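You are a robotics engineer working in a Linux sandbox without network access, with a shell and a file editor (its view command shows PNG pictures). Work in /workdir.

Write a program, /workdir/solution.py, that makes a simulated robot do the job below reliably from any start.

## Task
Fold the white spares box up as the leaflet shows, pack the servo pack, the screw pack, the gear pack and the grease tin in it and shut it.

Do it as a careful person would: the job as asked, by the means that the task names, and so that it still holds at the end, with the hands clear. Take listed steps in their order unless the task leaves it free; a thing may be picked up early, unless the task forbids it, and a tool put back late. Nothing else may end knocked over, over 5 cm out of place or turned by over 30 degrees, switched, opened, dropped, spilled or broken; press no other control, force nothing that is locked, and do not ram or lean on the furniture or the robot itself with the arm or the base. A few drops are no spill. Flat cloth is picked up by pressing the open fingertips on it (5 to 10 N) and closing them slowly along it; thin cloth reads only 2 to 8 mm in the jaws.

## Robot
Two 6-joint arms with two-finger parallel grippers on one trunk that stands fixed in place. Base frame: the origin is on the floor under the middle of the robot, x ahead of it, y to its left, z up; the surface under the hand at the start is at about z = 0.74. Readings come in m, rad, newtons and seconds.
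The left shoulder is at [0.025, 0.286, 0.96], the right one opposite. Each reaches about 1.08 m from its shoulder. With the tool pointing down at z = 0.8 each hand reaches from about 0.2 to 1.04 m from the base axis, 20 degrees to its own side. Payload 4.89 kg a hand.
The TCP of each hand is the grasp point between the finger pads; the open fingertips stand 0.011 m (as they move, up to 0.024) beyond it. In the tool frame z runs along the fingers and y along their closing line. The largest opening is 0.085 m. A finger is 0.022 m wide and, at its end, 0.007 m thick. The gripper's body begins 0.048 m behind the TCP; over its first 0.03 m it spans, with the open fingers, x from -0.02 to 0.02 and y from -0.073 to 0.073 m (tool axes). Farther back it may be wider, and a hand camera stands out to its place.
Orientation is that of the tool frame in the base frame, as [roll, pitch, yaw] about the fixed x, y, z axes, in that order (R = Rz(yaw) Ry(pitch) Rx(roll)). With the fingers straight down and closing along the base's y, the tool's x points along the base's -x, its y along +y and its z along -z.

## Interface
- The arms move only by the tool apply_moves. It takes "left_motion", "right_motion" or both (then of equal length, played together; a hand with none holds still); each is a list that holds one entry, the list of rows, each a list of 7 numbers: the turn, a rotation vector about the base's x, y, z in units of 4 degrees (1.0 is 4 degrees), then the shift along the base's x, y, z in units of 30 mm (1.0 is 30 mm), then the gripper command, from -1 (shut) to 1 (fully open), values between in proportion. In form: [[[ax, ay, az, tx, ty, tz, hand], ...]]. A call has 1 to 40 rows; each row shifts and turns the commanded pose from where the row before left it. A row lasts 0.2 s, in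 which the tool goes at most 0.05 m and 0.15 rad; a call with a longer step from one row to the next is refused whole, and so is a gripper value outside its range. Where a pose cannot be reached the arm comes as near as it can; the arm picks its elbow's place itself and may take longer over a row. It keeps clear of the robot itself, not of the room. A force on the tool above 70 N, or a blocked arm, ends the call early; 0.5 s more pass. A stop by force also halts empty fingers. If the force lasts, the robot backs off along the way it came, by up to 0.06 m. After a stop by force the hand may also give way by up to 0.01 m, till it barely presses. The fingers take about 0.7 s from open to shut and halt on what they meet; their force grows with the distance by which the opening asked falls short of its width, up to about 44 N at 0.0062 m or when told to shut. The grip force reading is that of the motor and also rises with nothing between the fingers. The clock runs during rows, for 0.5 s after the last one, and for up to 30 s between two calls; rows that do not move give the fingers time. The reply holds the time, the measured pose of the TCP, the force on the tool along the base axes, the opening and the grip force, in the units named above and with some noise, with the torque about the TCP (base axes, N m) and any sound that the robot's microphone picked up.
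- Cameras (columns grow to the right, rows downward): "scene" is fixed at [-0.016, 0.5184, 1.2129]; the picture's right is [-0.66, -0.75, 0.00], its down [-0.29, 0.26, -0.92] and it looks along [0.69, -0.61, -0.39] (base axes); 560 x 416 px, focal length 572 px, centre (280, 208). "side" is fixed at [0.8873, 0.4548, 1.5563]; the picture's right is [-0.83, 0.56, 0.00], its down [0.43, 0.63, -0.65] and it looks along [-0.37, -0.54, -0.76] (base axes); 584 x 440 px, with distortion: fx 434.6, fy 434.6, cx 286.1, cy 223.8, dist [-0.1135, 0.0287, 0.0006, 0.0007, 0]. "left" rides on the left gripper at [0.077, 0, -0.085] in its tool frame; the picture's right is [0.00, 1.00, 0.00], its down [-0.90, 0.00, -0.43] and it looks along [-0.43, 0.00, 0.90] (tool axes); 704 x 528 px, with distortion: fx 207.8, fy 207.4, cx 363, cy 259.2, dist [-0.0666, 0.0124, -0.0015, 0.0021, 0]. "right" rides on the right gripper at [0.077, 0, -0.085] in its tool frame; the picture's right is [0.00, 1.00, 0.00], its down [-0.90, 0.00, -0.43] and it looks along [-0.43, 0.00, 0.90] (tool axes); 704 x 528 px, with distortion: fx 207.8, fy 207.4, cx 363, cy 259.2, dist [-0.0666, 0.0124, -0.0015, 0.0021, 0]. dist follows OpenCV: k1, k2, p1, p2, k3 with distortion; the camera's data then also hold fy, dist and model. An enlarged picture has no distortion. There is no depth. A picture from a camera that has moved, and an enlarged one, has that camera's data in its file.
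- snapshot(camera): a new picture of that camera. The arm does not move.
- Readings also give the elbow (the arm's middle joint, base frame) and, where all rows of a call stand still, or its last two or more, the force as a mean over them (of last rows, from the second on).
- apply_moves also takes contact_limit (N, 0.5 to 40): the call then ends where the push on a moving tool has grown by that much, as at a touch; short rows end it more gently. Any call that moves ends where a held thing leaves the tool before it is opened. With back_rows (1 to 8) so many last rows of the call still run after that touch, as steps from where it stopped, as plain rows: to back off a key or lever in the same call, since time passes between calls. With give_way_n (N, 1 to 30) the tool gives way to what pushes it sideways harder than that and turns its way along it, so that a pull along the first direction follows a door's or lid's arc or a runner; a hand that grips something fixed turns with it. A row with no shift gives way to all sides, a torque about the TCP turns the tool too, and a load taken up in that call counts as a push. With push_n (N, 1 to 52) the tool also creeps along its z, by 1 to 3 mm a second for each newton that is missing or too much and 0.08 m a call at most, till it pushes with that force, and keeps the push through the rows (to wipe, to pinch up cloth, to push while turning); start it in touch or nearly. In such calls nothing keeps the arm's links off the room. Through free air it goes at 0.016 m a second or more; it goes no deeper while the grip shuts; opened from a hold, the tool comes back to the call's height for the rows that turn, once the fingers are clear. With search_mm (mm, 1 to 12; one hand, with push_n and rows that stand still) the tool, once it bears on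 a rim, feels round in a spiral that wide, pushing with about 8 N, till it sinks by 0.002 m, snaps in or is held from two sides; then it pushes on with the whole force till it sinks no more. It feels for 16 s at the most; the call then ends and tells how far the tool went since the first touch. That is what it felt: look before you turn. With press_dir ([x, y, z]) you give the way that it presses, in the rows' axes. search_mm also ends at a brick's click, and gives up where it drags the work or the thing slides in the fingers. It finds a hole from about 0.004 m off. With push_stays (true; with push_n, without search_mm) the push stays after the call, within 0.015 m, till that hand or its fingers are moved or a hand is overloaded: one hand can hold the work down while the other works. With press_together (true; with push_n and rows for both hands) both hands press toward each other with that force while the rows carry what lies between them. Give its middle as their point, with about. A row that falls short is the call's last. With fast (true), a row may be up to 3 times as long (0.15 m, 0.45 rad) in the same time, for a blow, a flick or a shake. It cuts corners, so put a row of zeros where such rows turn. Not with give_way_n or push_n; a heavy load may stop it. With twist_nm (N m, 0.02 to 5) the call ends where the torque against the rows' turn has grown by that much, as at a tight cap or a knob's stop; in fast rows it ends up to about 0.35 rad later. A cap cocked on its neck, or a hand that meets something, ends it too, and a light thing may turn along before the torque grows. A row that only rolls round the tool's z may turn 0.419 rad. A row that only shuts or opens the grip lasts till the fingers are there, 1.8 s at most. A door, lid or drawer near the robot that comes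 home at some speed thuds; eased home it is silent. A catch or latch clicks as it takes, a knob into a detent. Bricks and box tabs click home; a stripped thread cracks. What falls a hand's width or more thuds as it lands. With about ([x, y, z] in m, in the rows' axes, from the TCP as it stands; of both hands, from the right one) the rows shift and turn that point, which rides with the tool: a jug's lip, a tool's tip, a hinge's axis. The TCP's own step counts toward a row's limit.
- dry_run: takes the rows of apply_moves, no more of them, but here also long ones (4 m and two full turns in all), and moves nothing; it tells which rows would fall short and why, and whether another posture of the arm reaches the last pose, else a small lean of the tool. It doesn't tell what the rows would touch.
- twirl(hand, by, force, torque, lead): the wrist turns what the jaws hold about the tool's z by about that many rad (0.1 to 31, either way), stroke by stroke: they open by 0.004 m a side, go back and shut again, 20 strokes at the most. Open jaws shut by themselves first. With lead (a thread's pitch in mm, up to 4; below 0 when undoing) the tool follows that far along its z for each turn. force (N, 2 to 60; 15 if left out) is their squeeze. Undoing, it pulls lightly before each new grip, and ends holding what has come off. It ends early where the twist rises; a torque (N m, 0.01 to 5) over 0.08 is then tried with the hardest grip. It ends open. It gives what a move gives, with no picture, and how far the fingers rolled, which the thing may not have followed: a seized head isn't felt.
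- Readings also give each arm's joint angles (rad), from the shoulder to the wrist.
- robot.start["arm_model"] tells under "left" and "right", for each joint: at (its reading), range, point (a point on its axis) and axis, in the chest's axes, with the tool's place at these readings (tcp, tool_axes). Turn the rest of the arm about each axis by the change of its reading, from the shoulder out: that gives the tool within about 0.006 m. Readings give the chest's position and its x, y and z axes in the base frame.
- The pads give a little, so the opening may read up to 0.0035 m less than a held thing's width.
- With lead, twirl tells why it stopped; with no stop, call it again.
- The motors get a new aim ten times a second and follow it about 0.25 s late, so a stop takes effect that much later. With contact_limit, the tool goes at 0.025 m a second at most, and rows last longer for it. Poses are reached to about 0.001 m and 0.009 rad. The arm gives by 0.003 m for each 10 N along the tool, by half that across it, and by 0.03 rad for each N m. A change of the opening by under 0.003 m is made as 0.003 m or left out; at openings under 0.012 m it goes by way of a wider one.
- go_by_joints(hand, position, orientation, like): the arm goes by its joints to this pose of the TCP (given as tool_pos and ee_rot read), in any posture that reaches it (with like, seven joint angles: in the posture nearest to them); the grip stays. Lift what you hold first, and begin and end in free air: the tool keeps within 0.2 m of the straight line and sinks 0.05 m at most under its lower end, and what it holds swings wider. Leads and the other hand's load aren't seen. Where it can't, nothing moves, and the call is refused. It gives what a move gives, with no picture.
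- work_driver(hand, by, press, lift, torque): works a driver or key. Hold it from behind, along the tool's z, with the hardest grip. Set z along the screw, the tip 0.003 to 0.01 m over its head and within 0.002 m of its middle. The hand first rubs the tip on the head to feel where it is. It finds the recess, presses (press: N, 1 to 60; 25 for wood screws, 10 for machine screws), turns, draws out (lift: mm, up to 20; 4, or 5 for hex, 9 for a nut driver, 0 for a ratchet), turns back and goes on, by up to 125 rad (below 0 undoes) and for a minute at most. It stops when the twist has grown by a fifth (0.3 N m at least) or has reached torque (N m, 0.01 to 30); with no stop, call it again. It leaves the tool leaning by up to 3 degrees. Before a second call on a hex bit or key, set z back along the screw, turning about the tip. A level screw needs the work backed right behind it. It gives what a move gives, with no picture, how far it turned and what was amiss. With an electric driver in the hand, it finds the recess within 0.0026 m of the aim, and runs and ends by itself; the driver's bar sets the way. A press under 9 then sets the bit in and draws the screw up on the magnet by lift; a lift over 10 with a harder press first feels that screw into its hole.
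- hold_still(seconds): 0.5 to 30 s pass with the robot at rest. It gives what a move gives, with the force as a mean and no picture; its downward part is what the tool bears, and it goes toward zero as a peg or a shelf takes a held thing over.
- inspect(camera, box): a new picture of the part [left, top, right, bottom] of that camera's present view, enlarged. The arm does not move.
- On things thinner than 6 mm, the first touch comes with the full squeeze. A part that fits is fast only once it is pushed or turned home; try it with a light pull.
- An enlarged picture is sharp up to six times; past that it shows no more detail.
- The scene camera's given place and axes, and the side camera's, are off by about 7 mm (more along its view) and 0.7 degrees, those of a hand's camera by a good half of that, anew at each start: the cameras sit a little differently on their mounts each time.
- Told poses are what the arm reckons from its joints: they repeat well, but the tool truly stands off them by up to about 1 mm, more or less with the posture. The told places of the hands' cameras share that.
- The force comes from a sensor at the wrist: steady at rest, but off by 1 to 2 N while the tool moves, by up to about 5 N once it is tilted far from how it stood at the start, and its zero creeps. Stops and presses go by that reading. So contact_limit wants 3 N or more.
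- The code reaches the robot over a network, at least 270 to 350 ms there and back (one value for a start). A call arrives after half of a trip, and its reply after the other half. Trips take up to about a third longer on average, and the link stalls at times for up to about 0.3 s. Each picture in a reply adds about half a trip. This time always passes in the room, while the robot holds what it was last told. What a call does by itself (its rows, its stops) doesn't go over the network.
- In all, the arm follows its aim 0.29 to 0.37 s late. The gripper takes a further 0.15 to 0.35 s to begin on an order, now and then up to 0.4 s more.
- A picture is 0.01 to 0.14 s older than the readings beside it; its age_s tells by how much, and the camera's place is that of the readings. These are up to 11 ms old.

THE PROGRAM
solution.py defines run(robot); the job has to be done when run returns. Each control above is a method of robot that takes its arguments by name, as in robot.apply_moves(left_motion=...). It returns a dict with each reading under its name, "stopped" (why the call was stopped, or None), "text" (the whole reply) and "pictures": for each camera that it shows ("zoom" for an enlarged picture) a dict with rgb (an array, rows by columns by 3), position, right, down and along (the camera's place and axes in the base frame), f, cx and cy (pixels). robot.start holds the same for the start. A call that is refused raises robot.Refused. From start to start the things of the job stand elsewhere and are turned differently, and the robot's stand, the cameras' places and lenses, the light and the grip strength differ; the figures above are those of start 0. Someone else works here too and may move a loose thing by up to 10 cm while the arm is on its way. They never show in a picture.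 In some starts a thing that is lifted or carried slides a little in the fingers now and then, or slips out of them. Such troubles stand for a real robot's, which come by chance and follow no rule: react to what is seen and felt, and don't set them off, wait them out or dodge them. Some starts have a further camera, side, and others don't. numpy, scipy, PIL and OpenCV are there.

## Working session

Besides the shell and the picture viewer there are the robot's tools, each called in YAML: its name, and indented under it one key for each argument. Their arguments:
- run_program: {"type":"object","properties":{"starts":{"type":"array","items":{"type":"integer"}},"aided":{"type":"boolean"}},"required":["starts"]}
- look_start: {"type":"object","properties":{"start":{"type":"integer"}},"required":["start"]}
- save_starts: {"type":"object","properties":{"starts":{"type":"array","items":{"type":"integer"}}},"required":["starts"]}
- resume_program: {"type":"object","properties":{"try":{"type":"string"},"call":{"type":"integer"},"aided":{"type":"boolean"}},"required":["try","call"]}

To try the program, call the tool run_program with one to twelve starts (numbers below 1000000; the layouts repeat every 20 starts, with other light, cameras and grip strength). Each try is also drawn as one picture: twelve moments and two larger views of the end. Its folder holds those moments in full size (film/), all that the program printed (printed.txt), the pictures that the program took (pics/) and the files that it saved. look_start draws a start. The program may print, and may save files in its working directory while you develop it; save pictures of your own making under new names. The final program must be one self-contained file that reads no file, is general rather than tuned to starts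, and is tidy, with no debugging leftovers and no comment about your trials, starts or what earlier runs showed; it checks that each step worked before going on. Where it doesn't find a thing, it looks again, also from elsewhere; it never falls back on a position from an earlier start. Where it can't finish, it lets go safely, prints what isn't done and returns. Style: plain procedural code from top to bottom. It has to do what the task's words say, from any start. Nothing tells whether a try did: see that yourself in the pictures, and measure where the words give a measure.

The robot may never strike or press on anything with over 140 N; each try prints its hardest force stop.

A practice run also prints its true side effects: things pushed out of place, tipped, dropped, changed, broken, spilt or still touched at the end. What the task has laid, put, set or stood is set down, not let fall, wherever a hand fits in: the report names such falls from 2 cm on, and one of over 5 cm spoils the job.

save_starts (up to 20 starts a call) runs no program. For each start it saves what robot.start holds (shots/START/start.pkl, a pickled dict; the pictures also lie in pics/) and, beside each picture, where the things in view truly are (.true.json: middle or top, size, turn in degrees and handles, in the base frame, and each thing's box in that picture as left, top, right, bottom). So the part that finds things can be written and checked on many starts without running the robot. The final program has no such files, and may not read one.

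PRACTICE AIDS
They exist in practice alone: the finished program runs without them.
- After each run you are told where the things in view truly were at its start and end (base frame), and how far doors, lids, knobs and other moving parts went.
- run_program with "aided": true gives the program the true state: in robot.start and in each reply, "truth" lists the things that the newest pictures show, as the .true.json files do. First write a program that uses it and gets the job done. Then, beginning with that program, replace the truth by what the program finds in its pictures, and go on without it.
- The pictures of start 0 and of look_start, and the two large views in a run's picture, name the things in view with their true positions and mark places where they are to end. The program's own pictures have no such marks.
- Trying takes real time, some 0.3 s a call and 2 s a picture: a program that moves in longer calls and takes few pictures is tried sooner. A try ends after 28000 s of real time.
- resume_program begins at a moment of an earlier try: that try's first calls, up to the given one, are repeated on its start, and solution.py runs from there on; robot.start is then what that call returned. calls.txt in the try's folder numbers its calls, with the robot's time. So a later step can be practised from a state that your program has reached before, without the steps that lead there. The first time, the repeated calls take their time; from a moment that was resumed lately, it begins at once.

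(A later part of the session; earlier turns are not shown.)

run_program:
  starts: [170,171,172,173,174,175,176,177,178,179]
  aided: false

```text
start 170: the program ran to its end; ended at 924 s after 331 calls; force stops 0; side effects: none; picture: runs/085_start170/film.png
truly, at the start (base frame, m): white spares box middle [0.631, -0.005, 0.741], turned -80.0 degrees; servo pack middle [0.577, 0.193, 0.75], turned -156.0 degrees; white spares box inside top [0.633, -0.005, 0.743], turned -80.0 degrees; screw pack middle [0.559, -0.298, 0.748], turned -46.0 degrees; gear pack middle [0.662, 0.198, 0.748], turned 17.0 degrees; grease tin middle [0.714, -0.187, 0.748], turned 173.0 degrees; white spares box right side middle [0.649, -0.111, 0.741], turned to -0.0 degrees (shut 90.0, open 0.0); white spares box right front ear middle [0.563, -0.125, 0.741], turned to -0.0 degrees (shut 90.0, open 0.0); white spares box right back ear middle [0.735, -0.096, 0.741], turned to 0.0 degrees (shut 90.0, open 0.0); ring bearing middle [0.6, -0.435, 0.745], turned -90.0 degrees; turntable middle [0.72, -0.465, 0.766], turned -90.0 degrees; white spares box left side middle [0.613, 0.101, 0.741], turned to -0.0 degrees (shut 90.0, open 0.0); white spares box right lid wing middle [0.817, -0.07, 0.741], turned to 0.0 degrees (shut 90.0, open 0.0); white spares box left back ear middle [0.699, 0.115, 0.741], turned to 0.0 degrees (shut 90.0, open 0.0); white spares box left front ear middle [0.527, 0.086, 0.741], turned to -0.0 degrees (shut 90.0, open 0.0); white spares box front wall middle [0.545, -0.02, 0.741], turned to -0.0 degrees (shut 90.0, open 0.0)
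truly, at the end (base frame, m): white spares box middle [0.544, 0.047, 0.741], turned -89.0 degrees; servo pack middle [0.523, 0.081, 0.753], turned -88.0 degrees; white spares box inside top [0.546, 0.047, 0.743], turned -89.0 degrees; screw pack middle [0.566, 0.077, 0.751], turned -89.0 degrees; gear pack middle [0.523, 0.014, 0.751], turned 91.0 degrees; grease tin middle [0.565, 0.014, 0.751], turned 174.0 degrees; white spares box right back ear middle [0.603, -0.005, 0.767], turned to 89.4 degrees (shut 90.0, open 0.0); white spares box left back ear middle [0.602, 0.101, 0.767], turned to 89.4 degrees (shut 90.0, open 0.0); white spares box right lid wing middle [0.55, -0.03, 0.774], turned to 88.9 degrees (shut 90.0, open 0.0); white spares box left lid wing middle [0.547, 0.125, 0.774], turned to 87.9 degrees (shut 90.0, open 0.0); white spares box right side middle [0.545, -0.035, 0.767], turned to 89.7 degrees (shut 90.0, open 0.0); white spares box left side middle [0.543, 0.128, 0.767], turned to 89.7 degrees (shut 90.0, open 0.0); white spares box lid middle [0.551, 0.047, 0.793], turned to 92.4 degrees (shut 90.0, open 0.0); white spares box back wall middle [0.607, 0.048, 0.767], turned to 87.5 degrees (shut 90.0, open 0.0); white spares box right front ear middle [0.486, -0.006, 0.767], turned to 89.6 degrees (shut 90.0, open 0.0); white spares box left front ear middle [0.485, 0.098, 0.767], turned to 89.6 degrees (shut 90.0, open 0.0)
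truly, parts that move: white spares box right side turns from 90 (shut) to 0 (open) degrees: -0 at the start, -0 to 149.8 on the way, 89.7 at the end; white spares box right front ear turns from 90 (shut) to 0 (open) degrees: -0 at the start, -33.5 to 151.7 on the way, 89.6 at the end; white spares box right back ear turns from 90 (shut) to 0 (open) degrees: 0 at the start, -34 to 150.9 on the way, 89.4 at the end; white spares box left side turns from 90 (shut) to 0 (open) degrees: -0 at the start, -0 to 153.1 on the way, 89.7 at the end; white spares box right lid wing turns from 90 (shut) to 0 (open) degrees: 0 at the start, 0 to 120.6 on the way, 88.9 at the end; white spares box left back ear turns from 90 (shut) to 0 (open) degrees: 0 at the start, -47.1 to 153.1 on the way, 89.4 at the end; white spares box left front ear turns from 90 (shut) to 0 (open) degrees: -0 at the start, -46.8 to 153.5 on the way, 89.6 at the end; white spares box front wall turns from 90 (shut) to 0 (open) degrees: -0 at the start, -0 to 90.5 on the way, 89.5 at the end
The box is folded, packed and shut.

start 171: the program ran to its end; ended at 1008 s after 362 calls; force stops 0; side effects: none; picture: runs/085_start171/film.png
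truly, at the start (base frame, m): white spares box middle [0.584, -0.014, 0.741], turned 121.0 degrees; servo pack middle [0.561, 0.268, 0.75], turned -46.0 degrees; white spares box inside top [0.583, -0.015, 0.743], turned 121.0 degrees; screw pack middle [0.747, -0.224, 0.748], turned -37.0 degrees; gear pack middle [0.786, 0.215, 0.748], turned -106.0 degrees; grease tin middle [0.641, -0.219, 0.748], turned -144.0 degrees; white spares box left back ear middle [0.565, -0.15, 0.741], turned to 0.0 degrees (shut 90.0, open 0.0); white spares box left side middle [0.639, -0.106, 0.741], turned to -0.0 degrees (shut 90.0, open 0.0); white spares box left lid wing middle [0.486, -0.185, 0.741], turned to 0.0 degrees (shut 90.0, open 0.0); white spares box right front ear middle [0.604, 0.123, 0.741], turned to -0.0 degrees (shut 90.0, open 0.0); white spares box left front ear middle [0.714, -0.06, 0.741], turned to -0.0 degrees (shut 90.0, open 0.0); white spares box back wall middle [0.509, -0.059, 0.741], turned to -0.0 degrees (shut 90.0, open 0.0); white spares box inner wall middle [0.708, 0.061, 0.741], turned to -0.0 degrees (shut 90.0, open 0.0); white spares box wall top middle [0.683, 0.046, 0.741], turned to -0.0 degrees (shut 90.0, open 0.0); white spares box lid middle [0.439, -0.102, 0.741], turned to -0.0 degrees (shut 90.0, open 0.0); white spares box right side middle [0.529, 0.078, 0.741], turned to -0.0 degrees (shut 90.0, open 0.0)
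truly, at the end (base frame, m): white spares box middle [0.525, 0.045, 0.741], turned -91.0 degrees; servo pack middle [0.504, 0.076, 0.753], turned 90.0 degrees; white spares box inside top [0.527, 0.045, 0.743], turned -91.0 degrees; screw pack middle [0.551, 0.072, 0.751], turned -91.0 degrees; grease tin middle [0.547, 0.011, 0.751], turned -146.0 degrees; white spares box right back ear middle [0.583, -0.01, 0.767], turned to 89.4 degrees (shut 90.0, open 0.0); white spares box left back ear middle [0.585, 0.097, 0.767], turned to 89.4 degrees (shut 90.0, open 0.0); white spares box left lid wing middle [0.531, 0.122, 0.774], turned to 88.6 degrees (shut 90.0, open 0.0); white spares box right lid wing middle [0.528, -0.033, 0.774], turned to 89.1 degrees (shut 90.0, open 0.0); white spares box left side middle [0.527, 0.126, 0.767], turned to 89.5 degrees (shut 90.0, open 0.0); white spares box right side middle [0.524, -0.037, 0.767], turned to 89.5 degrees (shut 90.0, open 0.0); white spares box lid middle [0.532, 0.045, 0.792], turned to 92.6 degrees (shut 90.0, open 0.0); white spares box back wall middle [0.588, 0.044, 0.767], turned to 87.5 degrees (shut 90.0, open 0.0); white spares box left front ear middle [0.468, 0.098, 0.767], turned to 89.6 degrees (shut 90.0, open 0.0); white spares box right front ear middle [0.466, -0.007, 0.767], turned to 89.6 degrees (shut 90.0, open 0.0); white spares box wall top middle [0.467, 0.046, 0.792], turned to 92.6 degrees (shut 90.0, open 0.0)
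truly, parts that move: white spares box left back ear turns from 90 (shut) to 0 (open) degrees: 0 at the start, -53.4 to 150.7 on the way, 89.4 at the end; white spares box left side turns from 90 (shut) to 0 (open) degrees: -0 at the start, -0 to 154.8 on the way, 89.5 at the end; white spares box left lid wing turns from 90 (shut) to 0 (open) degrees: 0 at the start, 0 to 121 on the way, 88.6 at the end; white spares box right front ear turns from 90 (shut) to 0 (open) degrees: -0 at the start, -41.1 to 153.9 on the way, 89.6 at the end; white spares box left front ear turns from 90 (shut) to 0 (open) degrees: -0 at the start, -53.1 to 153.2 on the way, 89.6 at the end; white spares box back wall turns from 90 (shut) to 0 (open) degrees: -0 at the start, -0.9 to 90.5 on the way, 87.5 at the end; white spares box inner wall turns from 90 (shut) to 0 (open) degrees: -0 at the start, -1.4 to 118 on the way, 86.6 at the end; white spares box wall top turns from 90 (shut) to 0 (open) degrees: -0 at the start, -0.8 to 94.3 on the way, 92.6 at the end
The box is folded, packed and shut.

start 172: the program ran to its end; ended at 1069 s after 423 calls; force stops 0; side effects: none; picture: runs/085_start172/film.png
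truly, at the start (base frame, m): white spares box middle [0.565, -0.032, 0.741], turned -62.0 degrees; servo pack middle [0.353, 0.095, 0.75], turned 30.0 degrees; white spares box inside top [0.567, -0.031, 0.743], turned -62.0 degrees; screw pack middle [0.938, -0.072, 0.748], turned 132.0 degrees; gear pack middle [0.604, 0.177, 0.748], turned -83.0 degrees; grease tin middle [0.677, -0.278, 0.748], turned 51.0 degrees; box leaflet middle [0.858, 0.23, 0.883], turned -46.0 degrees; white spares box left lid wing middle [0.673, 0.133, 0.741], turned to 0.0 degrees (shut 90.0, open 0.0); ring bearing middle [0.873, -0.378, 0.745], turned -45.0 degrees; white spares box left back ear middle [0.593, 0.103, 0.741], turned to 0.0 degrees (shut 90.0, open 0.0); base motor middle [0.926, -0.445, 0.755], turned -45.0 degrees; white spares box lid flap middle [0.784, 0.083, 0.741], turned to 0.0 degrees (shut 90.0, open 0.0); white spares box lid middle [0.715, 0.047, 0.741], turned to -0.0 degrees (shut 90.0, open 0.0); white spares box right front ear middle [0.537, -0.167, 0.741], turned to -0.0 degrees (shut 90.0, open 0.0); white spares box right side middle [0.615, -0.127, 0.741], turned to -0.0 degrees (shut 90.0, open 0.0); white spares box left side middle [0.516, 0.063, 0.741], turned to -0.0 degrees (shut 90.0, open 0.0)
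truly, at the end (base frame, m): white spares box middle [0.523, 0.035, 0.741], turned -91.0 degrees; servo pack middle [0.501, 0.064, 0.753], turned 90.0 degrees; white spares box inside top [0.525, 0.035, 0.743], turned -91.0 degrees; screw pack middle [0.547, 0.064, 0.751], turned 89.0 degrees; gear pack middle [0.5, 0.0, 0.751], turned -92.0 degrees; grease tin middle [0.545, 0.001, 0.751], turned 51.0 degrees; white spares box right back ear middle [0.581, -0.019, 0.767], turned to 89.4 degrees (shut 90.0, open 0.0); white spares box left back ear middle [0.582, 0.087, 0.767], turned to 89.4 degrees (shut 90.0, open 0.0); white spares box left lid wing middle [0.529, 0.112, 0.774], turned to 89.0 degrees (shut 90.0, open 0.0); white spares box right lid wing middle [0.526, -0.043, 0.774], turned to 88.1 degrees (shut 90.0, open 0.0); white spares box left side middle [0.524, 0.117, 0.767], turned to 89.7 degrees (shut 90.0, open 0.0); white spares box right side middle [0.522, -0.047, 0.767], turned to 89.7 degrees (shut 90.0, open 0.0); white spares box lid middle [0.53, 0.035, 0.793], turned to 92.2 degrees (shut 90.0, open 0.0); white spares box back wall middle [0.586, 0.034, 0.767], turned to 87.5 degrees (shut 90.0, open 0.0); white spares box left front ear middle [0.466, 0.088, 0.767], turned to 89.6 degrees (shut 90.0, open 0.0); white spares box right front ear middle [0.464, -0.016, 0.767], turned to 89.6 degrees (shut 90.0, open 0.0)
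truly, parts that move: white spares box left lid wing turns from 90 (shut) to 0 (open) degrees: 0 at the start, 0 to 123.9 on the way, 89 at the end; white spares box left back ear turns from 90 (shut) to 0 (open) degrees: 0 at the start, -49.1 to 151 on the way, 89.4 at the end; white spares box lid flap turns from 90 (shut) to 0 (open) degrees: 0 at the start, 0 to 108.4 on the way, 87.4 at the end; white spares box lid turns from 90 (shut) to 0 (open) degrees: -0 at the start, -0.1 to 92.2 on the way, 92.2 at the end; white spares box right front ear turns from 90 (shut) to 0 (open) degrees: -0 at the start, -50.1 to 152.1 on the way, 89.6 at the end; white spares box right side turns from 90 (shut) to 0 (open) degrees: -0 at the start, -0 to 154 on the way, 89.7 at the end; white spares box left side turns from 90 (shut) to 0 (open) degrees: -0 at the start, -0 to 153.6 on the way, 89.7 at the end; white spares box front wall turns from 90 (shut) to 0 (open) degrees: -0 at the start, -0 to 90.5 on the way, 89.5 at the end
The box is folded, packed and shut.

start 173: the program ran to its end; ended at 964 s after 363 calls; force stops 0; side effects: none; picture: runs/085_start173/film.png
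truly, at the start (base frame, m): white spares box middle [0.594, -0.001, 0.741], turned -74.0 degrees; servo pack middle [0.587, 0.229, 0.75], turned -20.0 degrees; white spares box inside top [0.596, 0.0, 0.743], turned -74.0 degrees; screw pack middle [0.496, -0.221, 0.748], turned 167.0 degrees; gear pack middle [0.77, 0.227, 0.748], turned -52.0 degrees; grease tin middle [0.619, -0.23, 0.748], turned -100.0 degrees; white spares box left lid wing middle [0.733, 0.139, 0.741], turned to 0.0 degrees (shut 90.0, open 0.0); white spares box right front ear middle [0.54, -0.128, 0.741], turned to -0.0 degrees (shut 90.0, open 0.0); white spares box left back ear middle [0.648, 0.126, 0.741], turned to 0.0 degrees (shut 90.0, open 0.0); white spares box right side middle [0.624, -0.104, 0.741], turned to -0.0 degrees (shut 90.0, open 0.0); white spares box right back ear middle [0.708, -0.079, 0.741], turned to 0.0 degrees (shut 90.0, open 0.0); white spares box left side middle [0.565, 0.102, 0.741], turned to -0.0 degrees (shut 90.0, open 0.0); white spares box front wall middle [0.511, -0.025, 0.741], turned to -0.0 degrees (shut 90.0, open 0.0); white spares box wall top middle [0.483, -0.033, 0.741], turned to -0.0 degrees (shut 90.0, open 0.0); white spares box inner wall middle [0.456, -0.041, 0.741], turned to -0.0 degrees (shut 90.0, open 0.0); white spares box lid middle [0.757, 0.046, 0.741], turned to -0.0 degrees (shut 90.0, open 0.0)
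truly, at the end (base frame, m): white spares box middle [0.522, 0.051, 0.741], turned -90.0 degrees; servo pack middle [0.501, 0.083, 0.753], turned -89.0 degrees; white spares box inside top [0.524, 0.051, 0.743], turned -90.0 degrees; screw pack middle [0.549, 0.081, 0.751], turned 90.0 degrees; gear pack middle [0.503, 0.018, 0.751], turned 90.0 degrees; grease tin middle [0.545, 0.018, 0.751], turned -99.0 degrees; white spares box right back ear middle [0.581, -0.002, 0.767], turned to 89.4 degrees (shut 90.0, open 0.0); white spares box left back ear middle [0.581, 0.104, 0.767], turned to 89.4 degrees (shut 90.0, open 0.0); white spares box right lid wing middle [0.527, -0.027, 0.774], turned to 88.0 degrees (shut 90.0, open 0.0); white spares box left lid wing middle [0.526, 0.128, 0.774], turned to 87.9 degrees (shut 90.0, open 0.0); white spares box right side middle [0.523, -0.031, 0.767], turned to 89.6 degrees (shut 90.0, open 0.0); white spares box left side middle [0.522, 0.132, 0.767], turned to 89.6 degrees (shut 90.0, open 0.0); white spares box lid middle [0.53, 0.051, 0.793], turned to 92.1 degrees (shut 90.0, open 0.0); white spares box back wall middle [0.585, 0.051, 0.767], turned to 87.5 degrees (shut 90.0, open 0.0); white spares box right front ear middle [0.464, -0.002, 0.767], turned to 89.6 degrees (shut 90.0, open 0.0); white spares box left front ear middle [0.464, 0.103, 0.767], turned to 89.6 degrees (shut 90.0, open 0.0)
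truly, parts that move: white spares box left lid wing turns from 90 (shut) to 0 (open) degrees: 0 at the start, 0 to 119.4 on the way, 87.9 at the end; white spares box right front ear turns from 90 (shut) to 0 (open) degrees: -0 at the start, -42.4 to 152.5 on the way, 89.6 at the end; white spares box left back ear turns from 90 (shut) to 0 (open) degrees: 0 at the start, -37.1 to 151.9 on the way, 89.4 at the end; white spares box right side turns from 90 (shut) to 0 (open) degrees: -0 at the start, -0 to 151.9 on the way, 89.6 at the end; white spares box right back ear turns from 90 (shut) to 0 (open) degrees: 0 at the start, -42.8 to 152.3 on the way, 89.4 at the end; white spares box left side turns from 90 (shut) to 0 (open) degrees: -0 at the start, -0 to 150.5 on the way, 89.6 at the end; white spares box front wall turns from 90 (shut) to 0 (open) degrees: -0 at the start, -0 to 90.5 on the way, 89.4 at the end; white spares box wall top turns from 90 (shut) to 0 (open) degrees: -0 at the start, -0.7 to 93.2 on the way, 92.5 at the end
The box is folded, packed and shut.

start 174: the program ran to its end; ended at 1039 s after 427 calls; force stops 0; side effects: none; picture: runs/085_start174/film.png
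truly, at the start (base frame, m): white spares box middle [0.522, -0.01, 0.741], turned -100.0 degrees; servo pack middle [0.729, 0.175, 0.75], turned -23.0 degrees; white spares box inside top [0.524, -0.01, 0.743], turned -100.0 degrees; screw pack middle [0.396, -0.177, 0.748], turned -82.0 degrees; gear pack middle [0.625, 0.203, 0.748], turned 49.0 degrees; grease tin middle [0.613, -0.224, 0.748], turned 167.0 degrees; white spares box left back ear middle [0.626, 0.08, 0.741], turned to 0.0 degrees (shut 90.0, open 0.0); white spares box right back ear middle [0.589, -0.13, 0.741], turned to 0.0 degrees (shut 90.0, open 0.0); ring bearing middle [0.5, -0.435, 0.745], turned -90.0 degrees; white spares box right side middle [0.503, -0.115, 0.741], turned to -0.0 degrees (shut 90.0, open 0.0); white spares box left lid wing middle [0.708, 0.054, 0.741], turned to 0.0 degrees (shut 90.0, open 0.0); white spares box left side middle [0.541, 0.096, 0.741], turned to -0.0 degrees (shut 90.0, open 0.0); white spares box right lid wing middle [0.675, -0.134, 0.741], turned to 0.0 degrees (shut 90.0, open 0.0); turntable middle [0.62, -0.465, 0.766], turned -90.0 degrees; white spares box right front ear middle [0.417, -0.1, 0.741], turned to -0.0 degrees (shut 90.0, open 0.0); white spares box left front ear middle [0.455, 0.111, 0.741], turned to -0.0 degrees (shut 90.0, open 0.0)
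truly, at the end (base frame, m): white spares box middle [0.526, 0.048, 0.741], turned -91.0 degrees; white spares box inside top [0.527, 0.048, 0.743], turned -91.0 degrees; screw pack middle [0.55, 0.078, 0.751], turned -92.0 degrees; gear pack middle [0.503, 0.017, 0.751], turned 88.0 degrees; grease tin middle [0.548, 0.014, 0.751], turned 167.0 degrees; white spares box right back ear middle [0.583, -0.007, 0.767], turned to 89.4 degrees (shut 90.0, open 0.0); white spares box left back ear middle [0.586, 0.099, 0.767], turned to 89.4 degrees (shut 90.0, open 0.0); white spares box left lid wing middle [0.532, 0.125, 0.774], turned to 89.3 degrees (shut 90.0, open 0.0); white spares box right lid wing middle [0.528, -0.03, 0.774], turned to 88.0 degrees (shut 90.0, open 0.0); white spares box left side middle [0.528, 0.129, 0.767], turned to 89.7 degrees (shut 90.0, open 0.0); white spares box right side middle [0.524, -0.034, 0.767], turned to 89.7 degrees (shut 90.0, open 0.0); white spares box lid middle [0.533, 0.048, 0.792], turned to 92.5 degrees (shut 90.0, open 0.0); white spares box back wall middle [0.588, 0.046, 0.767], turned to 87.5 degrees (shut 90.0, open 0.0); white spares box left front ear middle [0.469, 0.102, 0.767], turned to 89.6 degrees (shut 90.0, open 0.0); white spares box right front ear middle [0.466, -0.003, 0.767], turned to 89.6 degrees (shut 90.0, open 0.0); white spares box wall top middle [0.467, 0.049, 0.792], turned to 94.0 degrees (shut 90.0, open 0.0)
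truly, parts that move: white spares box left back ear turns from 90 (shut) to 0 (open) degrees: 0 at the start, -50 to 151.7 on the way, 89.4 at the end; white spares box right back ear turns from 90 (shut) to 0 (open) degrees: 0 at the start, -46.7 to 149.8 on the way, 89.4 at the end; white spares box right side turns from 90 (shut) to 0 (open) degrees: -0 at the start, -0 to 153 on the way, 89.7 at the end; white spares box left lid wing turns from 90 (shut) to 0 (open) degrees: 0 at the start, 0 to 122.4 on the way, 89.3 at the end; white spares box left side turns from 90 (shut) to 0 (open) degrees: -0 at the start, -0 to 153.9 on the way, 89.7 at the end; white spares box right lid wing turns from 90 (shut) to 0 (open) degrees: 0 at the start, 0 to 125.6 on the way, 88 at the end; white spares box right front ear turns from 90 (shut) to 0 (open) degrees: -0 at the start, -46.3 to 152.3 on the way, 89.6 at the end; white spares box left front ear turns from 90 (shut) to 0 (open) degrees: -0 at the start, -49.6 to 155.2 on the way, 89.6 at the end
The box is folded, packed and shut.

start 175: the program ran to its end; ended at 1097 s after 427 calls; force stops 0; side effects: none; picture: runs/085_start175/film.png
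truly, at the start (base frame, m): white spares box middle [0.622, -0.037, 0.741], turned -58.0 degrees; servo pack middle [0.447, 0.124, 0.75], turned 81.0 degrees; white spares box inside top [0.623, -0.036, 0.743], turned -58.0 degrees; screw pack middle [0.82, -0.202, 0.748], turned -120.0 degrees; gear pack middle [0.64, 0.171, 0.748], turned 144.0 degrees; grease tin middle [0.899, -0.06, 0.748], turned -143.0 degrees; white spares box right front ear middle [0.604, -0.174, 0.741], turned to -0.0 degrees (shut 90.0, open 0.0); white spares box right side middle [0.678, -0.128, 0.741], turned to -0.0 degrees (shut 90.0, open 0.0); white spares box inner wall middle [0.499, -0.113, 0.741], turned to -0.0 degrees (shut 90.0, open 0.0); white spares box wall top middle [0.523, -0.098, 0.741], turned to -0.0 degrees (shut 90.0, open 0.0); white spares box front wall middle [0.548, -0.083, 0.741], turned to -0.0 degrees (shut 90.0, open 0.0); white spares box right back ear middle [0.752, -0.082, 0.741], turned to 0.0 degrees (shut 90.0, open 0.0); box leaflet middle [0.852, 0.23, 0.883], turned -45.0 degrees; white spares box left back ear middle [0.639, 0.1, 0.741], turned to 0.0 degrees (shut 90.0, open 0.0); ring bearing middle [0.873, -0.378, 0.745], turned -45.0 degrees; white spares box back wall middle [0.696, 0.009, 0.741], turned to -0.0 degrees (shut 90.0, open 0.0)
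truly, at the end (base frame, m): white spares box middle [0.519, 0.03, 0.741], turned -91.0 degrees; servo pack middle [0.497, 0.062, 0.753], turned 89.0 degrees; white spares box inside top [0.52, 0.03, 0.743], turned -91.0 degrees; screw pack middle [0.545, 0.06, 0.751], turned -91.0 degrees; gear pack middle [0.495, -0.004, 0.751], turned -91.0 degrees; grease tin middle [0.54, -0.003, 0.751], turned -146.0 degrees; white spares box left back ear middle [0.579, 0.082, 0.767], turned to 89.4 degrees (shut 90.0, open 0.0); white spares box right back ear middle [0.576, -0.024, 0.767], turned to 89.4 degrees (shut 90.0, open 0.0); white spares box left lid wing middle [0.525, 0.108, 0.774], turned to 88.0 degrees (shut 90.0, open 0.0); white spares box right lid wing middle [0.521, -0.047, 0.774], turned to 87.9 degrees (shut 90.0, open 0.0); white spares box left side middle [0.521, 0.112, 0.767], turned to 89.6 degrees (shut 90.0, open 0.0); white spares box right side middle [0.517, -0.051, 0.767], turned to 89.6 degrees (shut 90.0, open 0.0); white spares box lid middle [0.526, 0.03, 0.793], turned to 92.4 degrees (shut 90.0, open 0.0); white spares box back wall middle [0.581, 0.029, 0.767], turned to 87.5 degrees (shut 90.0, open 0.0); white spares box left front ear middle [0.462, 0.084, 0.767], turned to 89.6 degrees (shut 90.0, open 0.0); white spares box right front ear middle [0.459, -0.021, 0.767], turned to 89.6 degrees (shut 90.0, open 0.0)
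truly, parts that move: white spares box right front ear turns from 90 (shut) to 0 (open) degrees: -0 at the start, -35.4 to 150.5 on the way, 89.6 at the end; white spares box right side turns from 90 (shut) to 0 (open) degrees: -0 at the start, -0 to 150.2 on the way, 89.6 at the end; white spares box inner wall turns from 90 (shut) to 0 (open) degrees: -0 at the start, -0 to 110.1 on the way, 85.6 at the end; white spares box wall top turns from 90 (shut) to 0 (open) degrees: -0 at the start, -0 to 93.7 on the way, 93.6 at the end; white spares box front wall turns from 90 (shut) to 0 (open) degrees: -0 at the start, -0.2 to 90.5 on the way, 89.5 at the end; white spares box right back ear turns from 90 (shut) to 0 (open) degrees: 0 at the start, -35.9 to 152 on the way, 89.4 at the end; white spares box left back ear turns from 90 (shut) to 0 (open) degrees: 0 at the start, -35.7 to 151.1 on the way, 89.4 at the end; white spares box back wall turns from 90 (shut) to 0 (open) degrees: -0 at the start, -0.9 to 90.5 on the way, 87.5 at the end
Trouble: the screw pack has slipped from the fingers.
The box is folded, packed and shut.

start 176: the program ran to its end; ended at 912 s after 331 calls; force stops 0; side effects: none; picture: runs/085_start176/film.png
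truly, at the start (base frame, m): white spares box middle [0.573, 0.023, 0.741], turned -58.0 degrees; servo pack middle [0.714, 0.28, 0.75], turned 173.0 degrees; white spares box inside top [0.575, 0.024, 0.743], turned -58.0 degrees; screw pack middle [0.686, -0.258, 0.748], turned -156.0 degrees; gear pack middle [0.507, 0.199, 0.748], turned -90.0 degrees; grease tin middle [0.662, -0.158, 0.748], turned -166.0 degrees; white spares box left lid wing middle [0.67, 0.194, 0.741], turned to 0.0 degrees (shut 90.0, open 0.0); white spares box left back ear middle [0.591, 0.159, 0.741], turned to 0.0 degrees (shut 90.0, open 0.0); turntable middle [0.67, -0.415, 0.766], turned -90.0 degrees; ring bearing middle [0.55, -0.385, 0.745], turned -90.0 degrees; white spares box right front ear middle [0.555, -0.114, 0.741], turned to -0.0 degrees (shut 90.0, open 0.0); white spares box right side middle [0.629, -0.069, 0.741], turned to -0.0 degrees (shut 90.0, open 0.0); white spares box left side middle [0.517, 0.114, 0.741], turned to -0.0 degrees (shut 90.0, open 0.0); white spares box lid middle [0.717, 0.111, 0.741], turned to -0.0 degrees (shut 90.0, open 0.0); white spares box right back ear middle [0.703, -0.023, 0.741], turned to 0.0 degrees (shut 90.0, open 0.0); white spares box lid flap middle [0.783, 0.152, 0.741], turned to 0.0 degrees (shut 90.0, open 0.0)
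truly, at the end (base frame, m): white spares box middle [0.525, 0.044, 0.741], turned -90.0 degrees; servo pack middle [0.503, 0.076, 0.753], turned 91.0 degrees; white spares box inside top [0.526, 0.044, 0.743], turned -90.0 degrees; screw pack middle [0.55, 0.074, 0.751], turned -90.0 degrees; gear pack middle [0.503, 0.011, 0.751], turned -90.0 degrees; grease tin middle [0.546, 0.011, 0.751], turned -168.0 degrees; white spares box left back ear middle [0.583, 0.098, 0.767], turned to 89.4 degrees (shut 90.0, open 0.0); white spares box right back ear middle [0.583, -0.009, 0.767], turned to 89.4 degrees (shut 90.0, open 0.0); white spares box left lid wing middle [0.529, 0.121, 0.774], turned to 89.6 degrees (shut 90.0, open 0.0); white spares box right lid wing middle [0.529, -0.033, 0.774], turned to 88.3 degrees (shut 90.0, open 0.0); white spares box left side middle [0.524, 0.126, 0.767], turned to 89.8 degrees (shut 90.0, open 0.0); white spares box right side middle [0.525, -0.037, 0.767], turned to 89.8 degrees (shut 90.0, open 0.0); white spares box lid middle [0.532, 0.044, 0.793], turned to 92.4 degrees (shut 90.0, open 0.0); white spares box back wall middle [0.587, 0.045, 0.767], turned to 87.5 degrees (shut 90.0, open 0.0); white spares box left front ear middle [0.466, 0.097, 0.767], turned to 89.6 degrees (shut 90.0, open 0.0); white spares box right front ear middle [0.466, -0.008, 0.767], turned to 89.6 degrees (shut 90.0, open 0.0)
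truly, parts that move: white spares box left lid wing turns from 90 (shut) to 0 (open) degrees: 0 at the start, 0 to 124.2 on the way, 89.6 at the end; white spares box left back ear turns from 90 (shut) to 0 (open) degrees: 0 at the start, -39.5 to 151.4 on the way, 89.4 at the end; white spares box right front ear turns from 90 (shut) to 0 (open) degrees: -0 at the start, -47.4 to 153.2 on the way, 89.6 at the end; white spares box right side turns from 90 (shut) to 0 (open) degrees: -0 at the start, -0 to 153.3 on the way, 89.8 at the end; white spares box left side turns from 90 (shut) to 0 (open) degrees: -0 at the start, -0 to 151.1 on the way, 89.8 at the end; white spares box lid turns from 90 (shut) to 0 (open) degrees: -0 at the start, -0 to 92.4 on the way, 92.4 at the end; white spares box right back ear turns from 90 (shut) to 0 (open) degrees: 0 at the start, -47.8 to 151.9 on the way, 89.4 at the end; white spares box lid flap turns from 90 (shut) to 0 (open) degrees: 0 at the start, 0 to 102.1 on the way, 87.3 at the end
The box is folded, packed and shut.

start 177: the program ran to its end; ended at 1123 s after 451 calls; force stops 0; side effects: none; picture: runs/085_start177/film.png
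truly, at the start (base frame, m): white spares box middle [0.547, 0.05, 0.741], turned 108.0 degrees; servo pack middle [0.505, 0.248, 0.75], turned 60.0 degrees; white spares box inside top [0.545, 0.049, 0.743], turned 108.0 degrees; screw pack middle [0.651, -0.144, 0.748], turned -128.0 degrees; gear pack middle [0.578, 0.292, 0.748], turned 38.0 degrees; grease tin middle [0.576, -0.151, 0.748], turned -173.0 degrees; white spares box left back ear middle [0.498, -0.079, 0.741], turned to 0.0 degrees (shut 90.0, open 0.0); white spares box left side middle [0.581, -0.052, 0.741], turned to -0.0 degrees (shut 90.0, open 0.0); white spares box left lid wing middle [0.414, -0.096, 0.741], turned to 0.0 degrees (shut 90.0, open 0.0); white spares box left front ear middle [0.664, -0.024, 0.741], turned to -0.0 degrees (shut 90.0, open 0.0); white spares box back wall middle [0.464, 0.022, 0.741], turned to -0.0 degrees (shut 90.0, open 0.0); white spares box lid middle [0.386, -0.004, 0.741], turned to -0.0 degrees (shut 90.0, open 0.0); white spares box front wall middle [0.63, 0.077, 0.741], turned to -0.0 degrees (shut 90.0, open 0.0); white spares box wall top middle [0.657, 0.086, 0.741], turned to -0.0 degrees (shut 90.0, open 0.0); white spares box inner wall middle [0.684, 0.095, 0.741], turned to -0.0 degrees (shut 90.0, open 0.0); white spares box lid flap middle [0.313, -0.028, 0.741], turned to -0.0 degrees (shut 90.0, open 0.0)
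truly, at the end (base frame, m): white spares box middle [0.526, 0.048, 0.741], turned -89.0 degrees; servo pack middle [0.505, 0.08, 0.753], turned 92.0 degrees; white spares box inside top [0.528, 0.048, 0.743], turned -89.0 degrees; screw pack middle [0.55, 0.079, 0.751], turned -89.0 degrees; gear pack middle [0.505, 0.016, 0.751], turned -88.0 degrees; grease tin middle [0.549, 0.016, 0.751], turned -170.0 degrees; white spares box left back ear middle [0.584, 0.102, 0.767], turned to 89.4 degrees (shut 90.0, open 0.0); white spares box right back ear middle [0.585, -0.004, 0.767], turned to 89.4 degrees (shut 90.0, open 0.0); white spares box right lid wing middle [0.531, -0.029, 0.774], turned to 88.8 degrees (shut 90.0, open 0.0); white spares box left lid wing middle [0.529, 0.126, 0.774], turned to 88.2 degrees (shut 90.0, open 0.0); white spares box right side middle [0.527, -0.034, 0.767], turned to 89.3 degrees (shut 90.0, open 0.0); white spares box left side middle [0.525, 0.13, 0.767], turned to 89.3 degrees (shut 90.0, open 0.0); white spares box lid middle [0.533, 0.048, 0.792], turned to 92.5 degrees (shut 90.0, open 0.0); white spares box back wall middle [0.589, 0.049, 0.767], turned to 87.5 degrees (shut 90.0, open 0.0); white spares box right front ear middle [0.468, -0.005, 0.767], turned to 89.6 degrees (shut 90.0, open 0.0); white spares box left front ear middle [0.467, 0.1, 0.767], turned to 89.6 degrees (shut 90.0, open 0.0)
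truly, parts that move: white spares box left back ear turns from 90 (shut) to 0 (open) degrees: 0 at the start, -43.1 to 152.1 on the way, 89.4 at the end; white spares box left side turns from 90 (shut) to 0 (open) degrees: -0 at the start, -0 to 152 on the way, 89.3 at the end; white spares box left lid wing turns from 90 (shut) to 0 (open) degrees: 0 at the start, 0 to 126.6 on the way, 88.2 at the end; white spares box left front ear turns from 90 (shut) to 0 (open) degrees: -0 at the start, -42.7 to 153.4 on the way, 89.6 at the end; white spares box back wall turns from 90 (shut) to 0 (open) degrees: -0 at the start, -1 to 90.5 on the way, 87.5 at the end; white spares box lid turns from 90 (shut) to 0 (open) degrees: -0 at the start, -0.1 to 92.5 on the way, 92.5 at the end; white spares box front wall turns from 90 (shut) to 0 (open) degrees: -0 at the start, -0 to 90.6 on the way, 89.4 at the end; white spares box wall top turns from 90 (shut) to 0 (open) degrees: -0 at the start, -0 to 91.3 on the way, 90.4 at the end
The box is folded, packed and shut.

start 178: the program ran to its end; ended at 989 s after 379 calls; force stops 0; side effects: none; picture: runs/085_start178/film.png
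truly, at the start (base frame, m): white spares box middle [0.619, 0.141, 0.741], turned -100.0 degrees; servo pack middle [0.464, 0.409, 0.75], turned 139.0 degrees; white spares box inside top [0.621, 0.141, 0.743], turned -100.0 degrees; screw pack middle [0.738, -0.116, 0.748], turned -20.0 degrees; gear pack middle [0.816, 0.286, 0.748], turned -117.0 degrees; grease tin middle [0.5, -0.013, 0.748], turned -112.0 degrees; white spares box right side middle [0.601, 0.035, 0.741], turned to -0.0 degrees (shut 90.0, open 0.0); white spares box right front ear middle [0.515, 0.05, 0.741], turned to -0.0 degrees (shut 90.0, open 0.0); white spares box right back ear middle [0.686, 0.021, 0.741], turned to 0.0 degrees (shut 90.0, open 0.0); ring bearing middle [0.55, -0.335, 0.745], turned -90.0 degrees; white spares box left front ear middle [0.551, 0.261, 0.741], turned to -0.0 degrees (shut 90.0, open 0.0); turntable middle [0.67, -0.365, 0.766], turned -90.0 degrees; white spares box right lid wing middle [0.772, 0.017, 0.741], turned to 0.0 degrees (shut 90.0, open 0.0); white spares box left side middle [0.637, 0.247, 0.741], turned to -0.0 degrees (shut 90.0, open 0.0); white spares box front wall middle [0.533, 0.156, 0.741], turned to -0.0 degrees (shut 90.0, open 0.0); base motor middle [0.54, -0.42, 0.755], turned -90.0 degrees
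truly, at the end (base frame, m): white spares box middle [0.522, 0.042, 0.741], turned -91.0 degrees; servo pack middle [0.499, 0.077, 0.753], turned 90.0 degrees; white spares box inside top [0.523, 0.042, 0.743], turned -91.0 degrees; screw pack middle [0.547, 0.072, 0.751], turned -91.0 degrees; gear pack middle [0.498, 0.011, 0.751], turned -91.0 degrees; grease tin middle [0.544, 0.008, 0.751], turned -113.0 degrees; white spares box left back ear middle [0.581, 0.094, 0.767], turned to 89.4 degrees (shut 90.0, open 0.0); white spares box right back ear middle [0.579, -0.012, 0.767], turned to 89.4 degrees (shut 90.0, open 0.0); white spares box left lid wing middle [0.528, 0.12, 0.774], turned to 88.6 degrees (shut 90.0, open 0.0); white spares box right lid wing middle [0.524, -0.035, 0.774], turned to 87.9 degrees (shut 90.0, open 0.0); white spares box left side middle [0.524, 0.124, 0.767], turned to 89.5 degrees (shut 90.0, open 0.0); white spares box right side middle [0.519, -0.039, 0.767], turned to 89.6 degrees (shut 90.0, open 0.0); white spares box lid middle [0.529, 0.042, 0.792], turned to 92.6 degrees (shut 90.0, open 0.0); white spares box back wall middle [0.584, 0.041, 0.767], turned to 87.5 degrees (shut 90.0, open 0.0); white spares box left front ear middle [0.465, 0.096, 0.767], turned to 89.6 degrees (shut 90.0, open 0.0); white spares box right front ear middle [0.462, -0.008, 0.767], turned to 89.6 degrees (shut 90.0, open 0.0)
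truly, parts that move: white spares box right side turns from 90 (shut) to 0 (open) degrees: -0 at the start, -0 to 151.4 on the way, 89.6 at the end; white spares box right front ear turns from 90 (shut) to 0 (open) degrees: -0 at the start, -40.4 to 152.8 on the way, 89.6 at the end; white spares box right back ear turns from 90 (shut) to 0 (open) degrees: 0 at the start, -40.8 to 152.2 on the way, 89.4 at the end; white spares box left front ear turns from 90 (shut) to 0 (open) degrees: -0 at the start, -39.3 to 152.5 on the way, 89.6 at the end; white spares box right lid wing turns from 90 (shut) to 0 (open) degrees: 0 at the start, 0 to 119.5 on the way, 87.9 at the end; white spares box left side turns from 90 (shut) to 0 (open) degrees: -0 at the start, -0 to 151.1 on the way, 89.5 at the end; white spares box front wall turns from 90 (shut) to 0 (open) degrees: -0 at the start, -0 to 90.5 on the way, 89.5 at the end; white spares box wall top turns from 90 (shut) to 0 (open) degrees: -0 at the start, -1.3 to 94.5 on the way, 92.5 at the end
The box is folded, packed and shut.

start 179: the program ran to its end; ended at 982 s after 379 calls; force stops 0; side effects: none; picture: runs/085_start179/film.png
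truly, at the start (base frame, m): white spares box middle [0.569, 0.09, 0.741], turned -74.0 degrees; servo pack middle [0.503, 0.323, 0.75], turned 28.0 degrees; white spares box inside top [0.57, 0.091, 0.743], turned -74.0 degrees; screw pack middle [0.571, -0.236, 0.748], turned -15.0 degrees; gear pack middle [0.481, 0.243, 0.748], turned 15.0 degrees; grease tin middle [0.753, -0.1, 0.748], turned -72.0 degrees; white spares box left back ear middle [0.623, 0.217, 0.741], turned to 0.0 degrees (shut 90.0, open 0.0); white spares box left lid wing middle [0.708, 0.229, 0.741], turned to 0.0 degrees (shut 90.0, open 0.0); white spares box right side middle [0.597, -0.013, 0.741], turned to 0.0 degrees (shut 90.0, open 0.0); white spares box right back ear middle [0.681, 0.011, 0.741], turned to 0.0 degrees (shut 90.0, open 0.0); white spares box left side middle [0.54, 0.194, 0.741], turned to -0.0 degrees (shut 90.0, open 0.0); white spares box right front ear middle [0.513, -0.036, 0.741], turned to -0.0 degrees (shut 90.0, open 0.0); white spares box right lid wing middle [0.76, 0.045, 0.741], turned to 0.0 degrees (shut 90.0, open 0.0); white spares box lid middle [0.731, 0.136, 0.741], turned to -0.0 degrees (shut 90.0, open 0.0); white spares box back wall middle [0.653, 0.114, 0.741], turned to -0.0 degrees (shut 90.0, open 0.0); box leaflet middle [0.914, 0.068, 0.883], turned -89.0 degrees
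truly, at the end (base frame, m): white spares box middle [0.521, 0.046, 0.741], turned -89.0 degrees; servo pack middle [0.498, 0.074, 0.753], turned 90.0 degrees; white spares box inside top [0.523, 0.046, 0.743], turned -89.0 degrees; screw pack middle [0.543, 0.075, 0.751], turned 92.0 degrees; gear pack middle [0.5, 0.01, 0.751], turned 91.0 degrees; grease tin middle [0.544, 0.013, 0.751], turned -100.0 degrees; white spares box left back ear middle [0.579, 0.1, 0.767], turned to 89.4 degrees (shut 90.0, open 0.0); white spares box right back ear middle [0.58, -0.006, 0.767], turned to 89.4 degrees (shut 90.0, open 0.0); white spares box right lid wing middle [0.527, -0.031, 0.774], turned to 88.3 degrees (shut 90.0, open 0.0); white spares box left lid wing middle [0.524, 0.124, 0.774], turned to 88.7 degrees (shut 90.0, open 0.0); white spares box right side middle [0.522, -0.036, 0.767], turned to 89.7 degrees (shut 90.0, open 0.0); white spares box left side middle [0.52, 0.128, 0.767], turned to 89.7 degrees (shut 90.0, open 0.0); white spares box lid middle [0.528, 0.046, 0.793], turned to 92.0 degrees (shut 90.0, open 0.0); white spares box back wall middle [0.584, 0.047, 0.767], turned to 87.5 degrees (shut 90.0, open 0.0); white spares box right front ear middle [0.463, -0.007, 0.767], turned to 89.6 degrees (shut 90.0, open 0.0); white spares box left front ear middle [0.462, 0.097, 0.767], turned to 89.6 degrees (shut 90.0, open 0.0)
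truly, parts that move: white spares box left back ear turns from 90 (shut) to 0 (open) degrees: 0 at the start, -43.8 to 151.9 on the way, 89.4 at the end; white spares box left lid wing turns from 90 (shut) to 0 (open) degrees: 0 at the start, 0 to 120.9 on the way, 88.7 at the end; white spares box right side turns from 90 (shut) to 0 (open) degrees: 0 at the start, 0 to 152.6 on the way, 89.7 at the end; white spares box right back ear turns from 90 (shut) to 0 (open) degrees: 0 at the start, -45.4 to 153.4 on the way, 89.4 at the end; white spares box left side turns from 90 (shut) to 0 (open) degrees: -0 at the start, -0 to 152.2 on the way, 89.7 at the end; white spares box right front ear turns from 90 (shut) to 0 (open) degrees: -0 at the start, -45 to 152.3 on the way, 89.6 at the end; white spares box right lid wing turns from 90 (shut) to 0 (open) degrees: 0 at the start, 0 to 121.1 on the way, 88.3 at the end; white spares box lid turns from 90 (shut) to 0 (open) degrees: -0 at the start, -0 to 92 on the way, 92 at the end
Trouble: the screw pack has slipped from the fingers.
Trouble: the screw pack has slipped from the fingers.
The box is folded, packed and shut.
```

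```bash
cd /workdir && cp solution.py final_v3.py && python3 - <<'EOF'
import glob
from PIL import Image,ImageDraw
runs=sorted(glob.glob('runs/084_start*')+glob.glob('runs/085_start*'))
key=lambda f:int(f.split('/')[-1].split('_')[0])
m=Image.new('RGB',(4*400,5*200))
for i,r in enumerate(runs):
    R=sorted(glob.glob(r+'/pics/*_right.png'),key=key)
    a=Image.open(R[-3]).crop((370,20,650,300)).resize((200,200),Image.LANCZOS); b=Image.open(R[-1]).crop((370,20,650,300)).resize((200,200),Image.LANCZOS)
    x,y=(i%4)*400,(i//4)*200
    m.paste(a,(x,y)); m.paste(b,(x+200,y)); ImageDraw.Draw(m).text((x+3,y+186),r.split('start')[1],fill=(255,255,0))
m.save('m.png')
EOF
```

```text
(no output)
```

View /workdir/m.png

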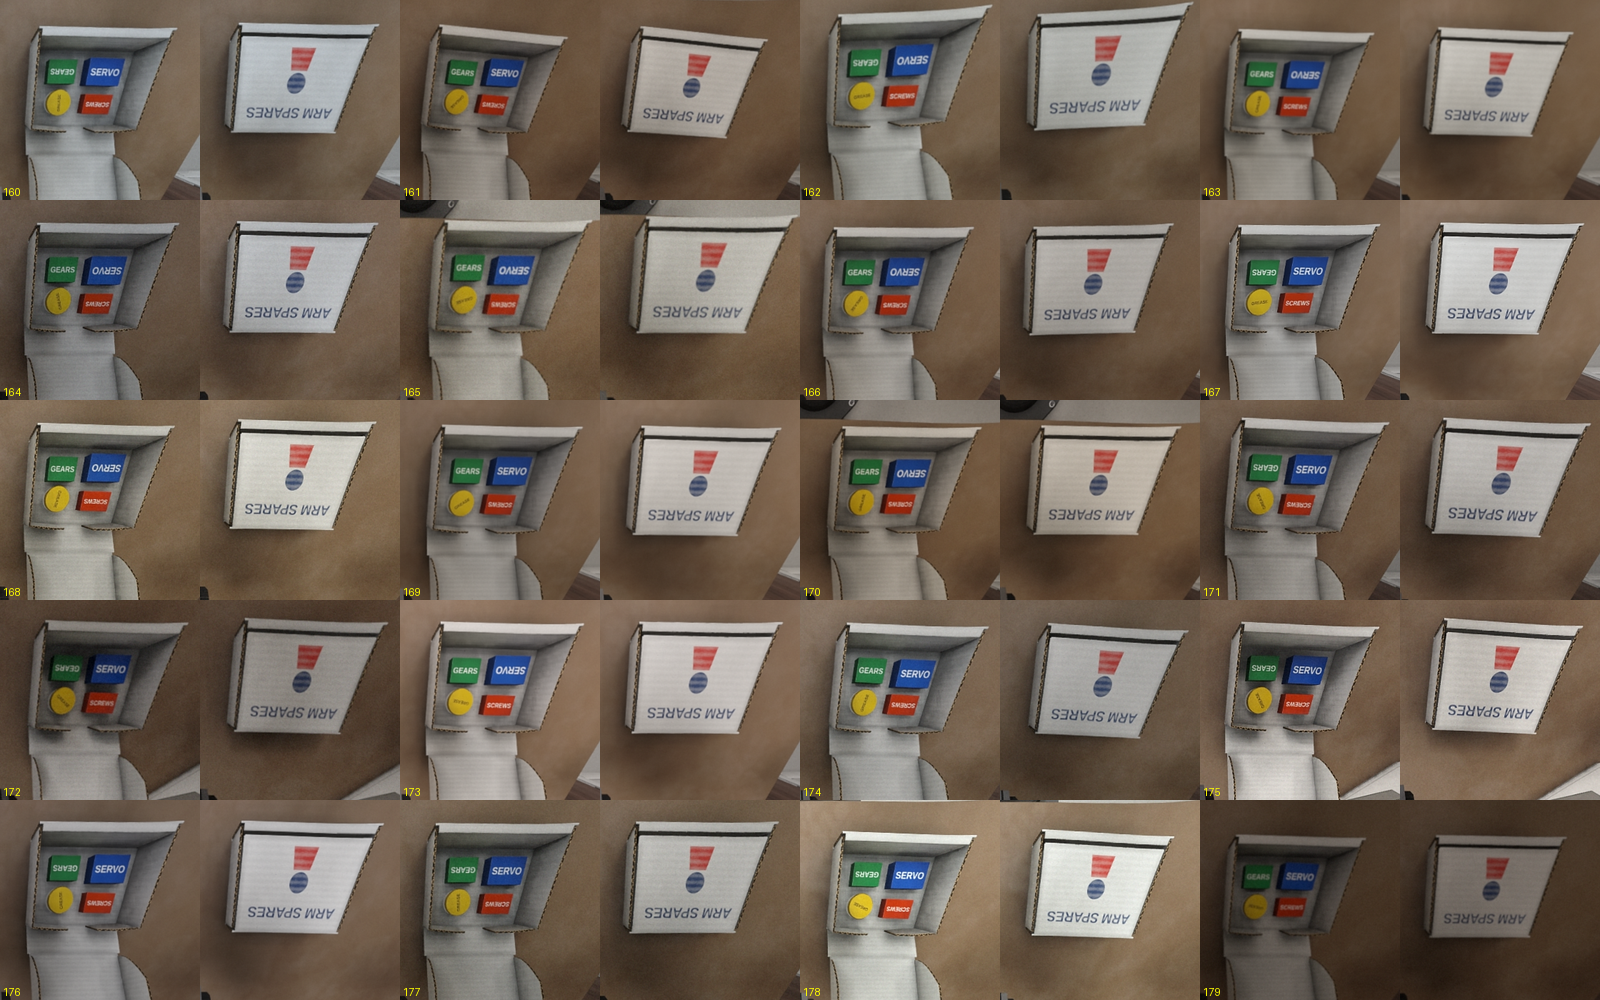

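```bash
cd /workdir && cmp solution.py runs/085_start179/solution.py && cmp solution.py runs/084_start160/solution.py && echo "file is the one tried"; grep -nE "dbg|#D|open\(|pickle|truth|imwrite|\.save\(|sleep|TODO" solution.py; grep -n "^import\|^from" solution.py; grep -n "#" solution.py | grep -v "# ----"; sed -n '/^def pick/,/^def make_way/p' solution.py
```

```text
file is the one tried
7:import re
9:import cv2
10:import numpy as np
11:from scipy.ndimage import map_coordinates
12:from scipy.optimize import least_squares
13:from scipy.spatial.transform import Rotation
22:# The things in their order of packing: length, width, height, colour, place in the box.
35:# The blank's panels: parent, a point of the crease, the way from the crease outward, outline.
36:# The floor's fold is the angle by which the whole box is tipped back about its rear crease.
57:# What the program knows at the moment.
120:# A pose is the TCP's place and axes in the table frame and the opening asked of the jaws.
554:        # Print and glare look white: away from the box, white counts as part of the thing.
587:    # Against the white card a thing stands out less than against the table.
783:# A grasp is the hand, the azimuth of its camera in the thing's own frame, and its lean.
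1075:        # The fingers have met the table's edge before the card's.
1402:            # While the crease gives, the box is pushed back: the table's drag then helps the jaws.
1535:        # A lid that has sprung open again stands high enough to be pushed on its face.
def pick(name, lengthwise):
    """Look at the thing from just above and take it. Returns the grasp, or None if there is none."""
    just_found = False
    for _ in range(7):
        grasp, spare = choose_grasp(name, lengthwise)
        if grasp is None:
            return None
        hand, planned = grasp[0], S["things"][name]
        floor = floor_under(planned)
        make_way(OTHER[hand], planned)
        travel({hand: grasp_pose(name, grasp, planned, 100, spare)})
        place = find_thing(name, take(hand), planned, 120)
        just_found = place is None and not just_found
        if just_found:
            find_things([name], overview())
            continue
        place = planned if place is None else place
        twist = (place[2] - planned[2] + 90) % 180 - 90 if THINGS[name][0] > THINGS[name][1] else 0
        S["things"][name] = place = np.array([place[0], place[1], planned[2] + twist])
        if np.hypot(*(place - planned)[:2]) > 12 or abs(twist) > 20 or not grasp_fits(name, grasp, place, spare - 4):
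            continue
        move({hand: grasp_pose(name, grasp, place, floor + (60 if floor else 35), spare)})
        if move({hand: grasp_pose(name, grasp, place, floor + 7, spare)}, step=5, contact_limit=10):
            move({hand: [grasp_pose(name, grasp, place, floor + 7, -9)] * 4})
            if abs(opening(hand) - span(name, grasp)) < 4.5:
                return grasp
            move({hand: [grasp_pose(name, grasp, place, floor + 7, spare)] * 3})
    raise Failed("the %s could not be picked up" % name)


def route(name, grasp, start, goal):
    """The poses that carry a thing low over the table, round the raised lid and over the walls."""
    ways = [[place[:2]] for place in (start, goal)]
    if apart(hull([block(-110, 110, -110, 110, (*place[:2], 0)) for place in (start, goal)]), raised_lid()) < 0:
        for way in ways:
            x, y, _ = to_box([*way[0], 0])
            lane = max(abs(x), 200) * (np.sign(x) if abs(x) > 100 else SIDE[grasp[0]])
            if y > 55:
                way += [to_table((lane, y, 0))[:2], to_table((lane, 0, 0))[:2]]
    corners = np.array(ways[0] + ways[1][::-1])
    along = np.r_[0, np.cumsum(np.linalg.norm(np.diff(corners, axis=0), axis=1) + 1)]
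    spin = spin_between(grasp[0], *(grasp_pose(name, grasp, place, 36, -9) for place in (start, goal)))
    poses = []
    for k in np.linspace(0, 1, 3 + int(along[-1] / 22)):
        place = (*(np.interp(k * along[-1], along, c) for c in corners.T), start[2] + k * spin)
        height = np.interp(min(apart(thing_outline(name, place), walls()), 99), [35, 70], [73, 36])
        poses.append(grasp_pose(name, grasp, place, height, -9))
    return poses


def carry(name, grasp, place):
    """Carry the held thing to a place and set it down, or else back. Tells whether it lies there now."""
    hand, origin = grasp[0], S["things"][name]
    S["carrying"] = hand
    make_way(OTHER[hand], origin, place)
    for start, goal in ((origin, place), (place, origin)):
        held = move({hand: route(name, grasp, start, goal)}, step=25, carrying=True) and opening(hand) > span(name, grasp) - 5
        if not held:
            break
        settle(hand)
        down = grasp_pose(name, grasp, goal, floor_under(goal) + 7, -9)
        move({hand: down}, step=5, carrying=True, contact_limit=8)
        held = opening(hand) > span(name, grasp) - 5
        if not held or S["aim"][hand][0][2] - down[0][2] < 13:
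            break
    S["carrying"] = None
    if not held:
        print("Trouble: the %s has slipped from the fingers." % name)
    parted = asking(S["aim"][hand], span(name, grasp) + 7)
    move({hand: [parted] * 3 + [raised(parted, 115 - parted[0][2])]})
    found = find_thing(name, take(hand), goal, 24) if held else None
    if found is None:
        find_things([name], overview())
    else:
        S["things"][name] = found
    return held and goal is place and np.hypot(*(S["things"][name] - place)[:2]) < 25


def make_way(hand, *places):
```

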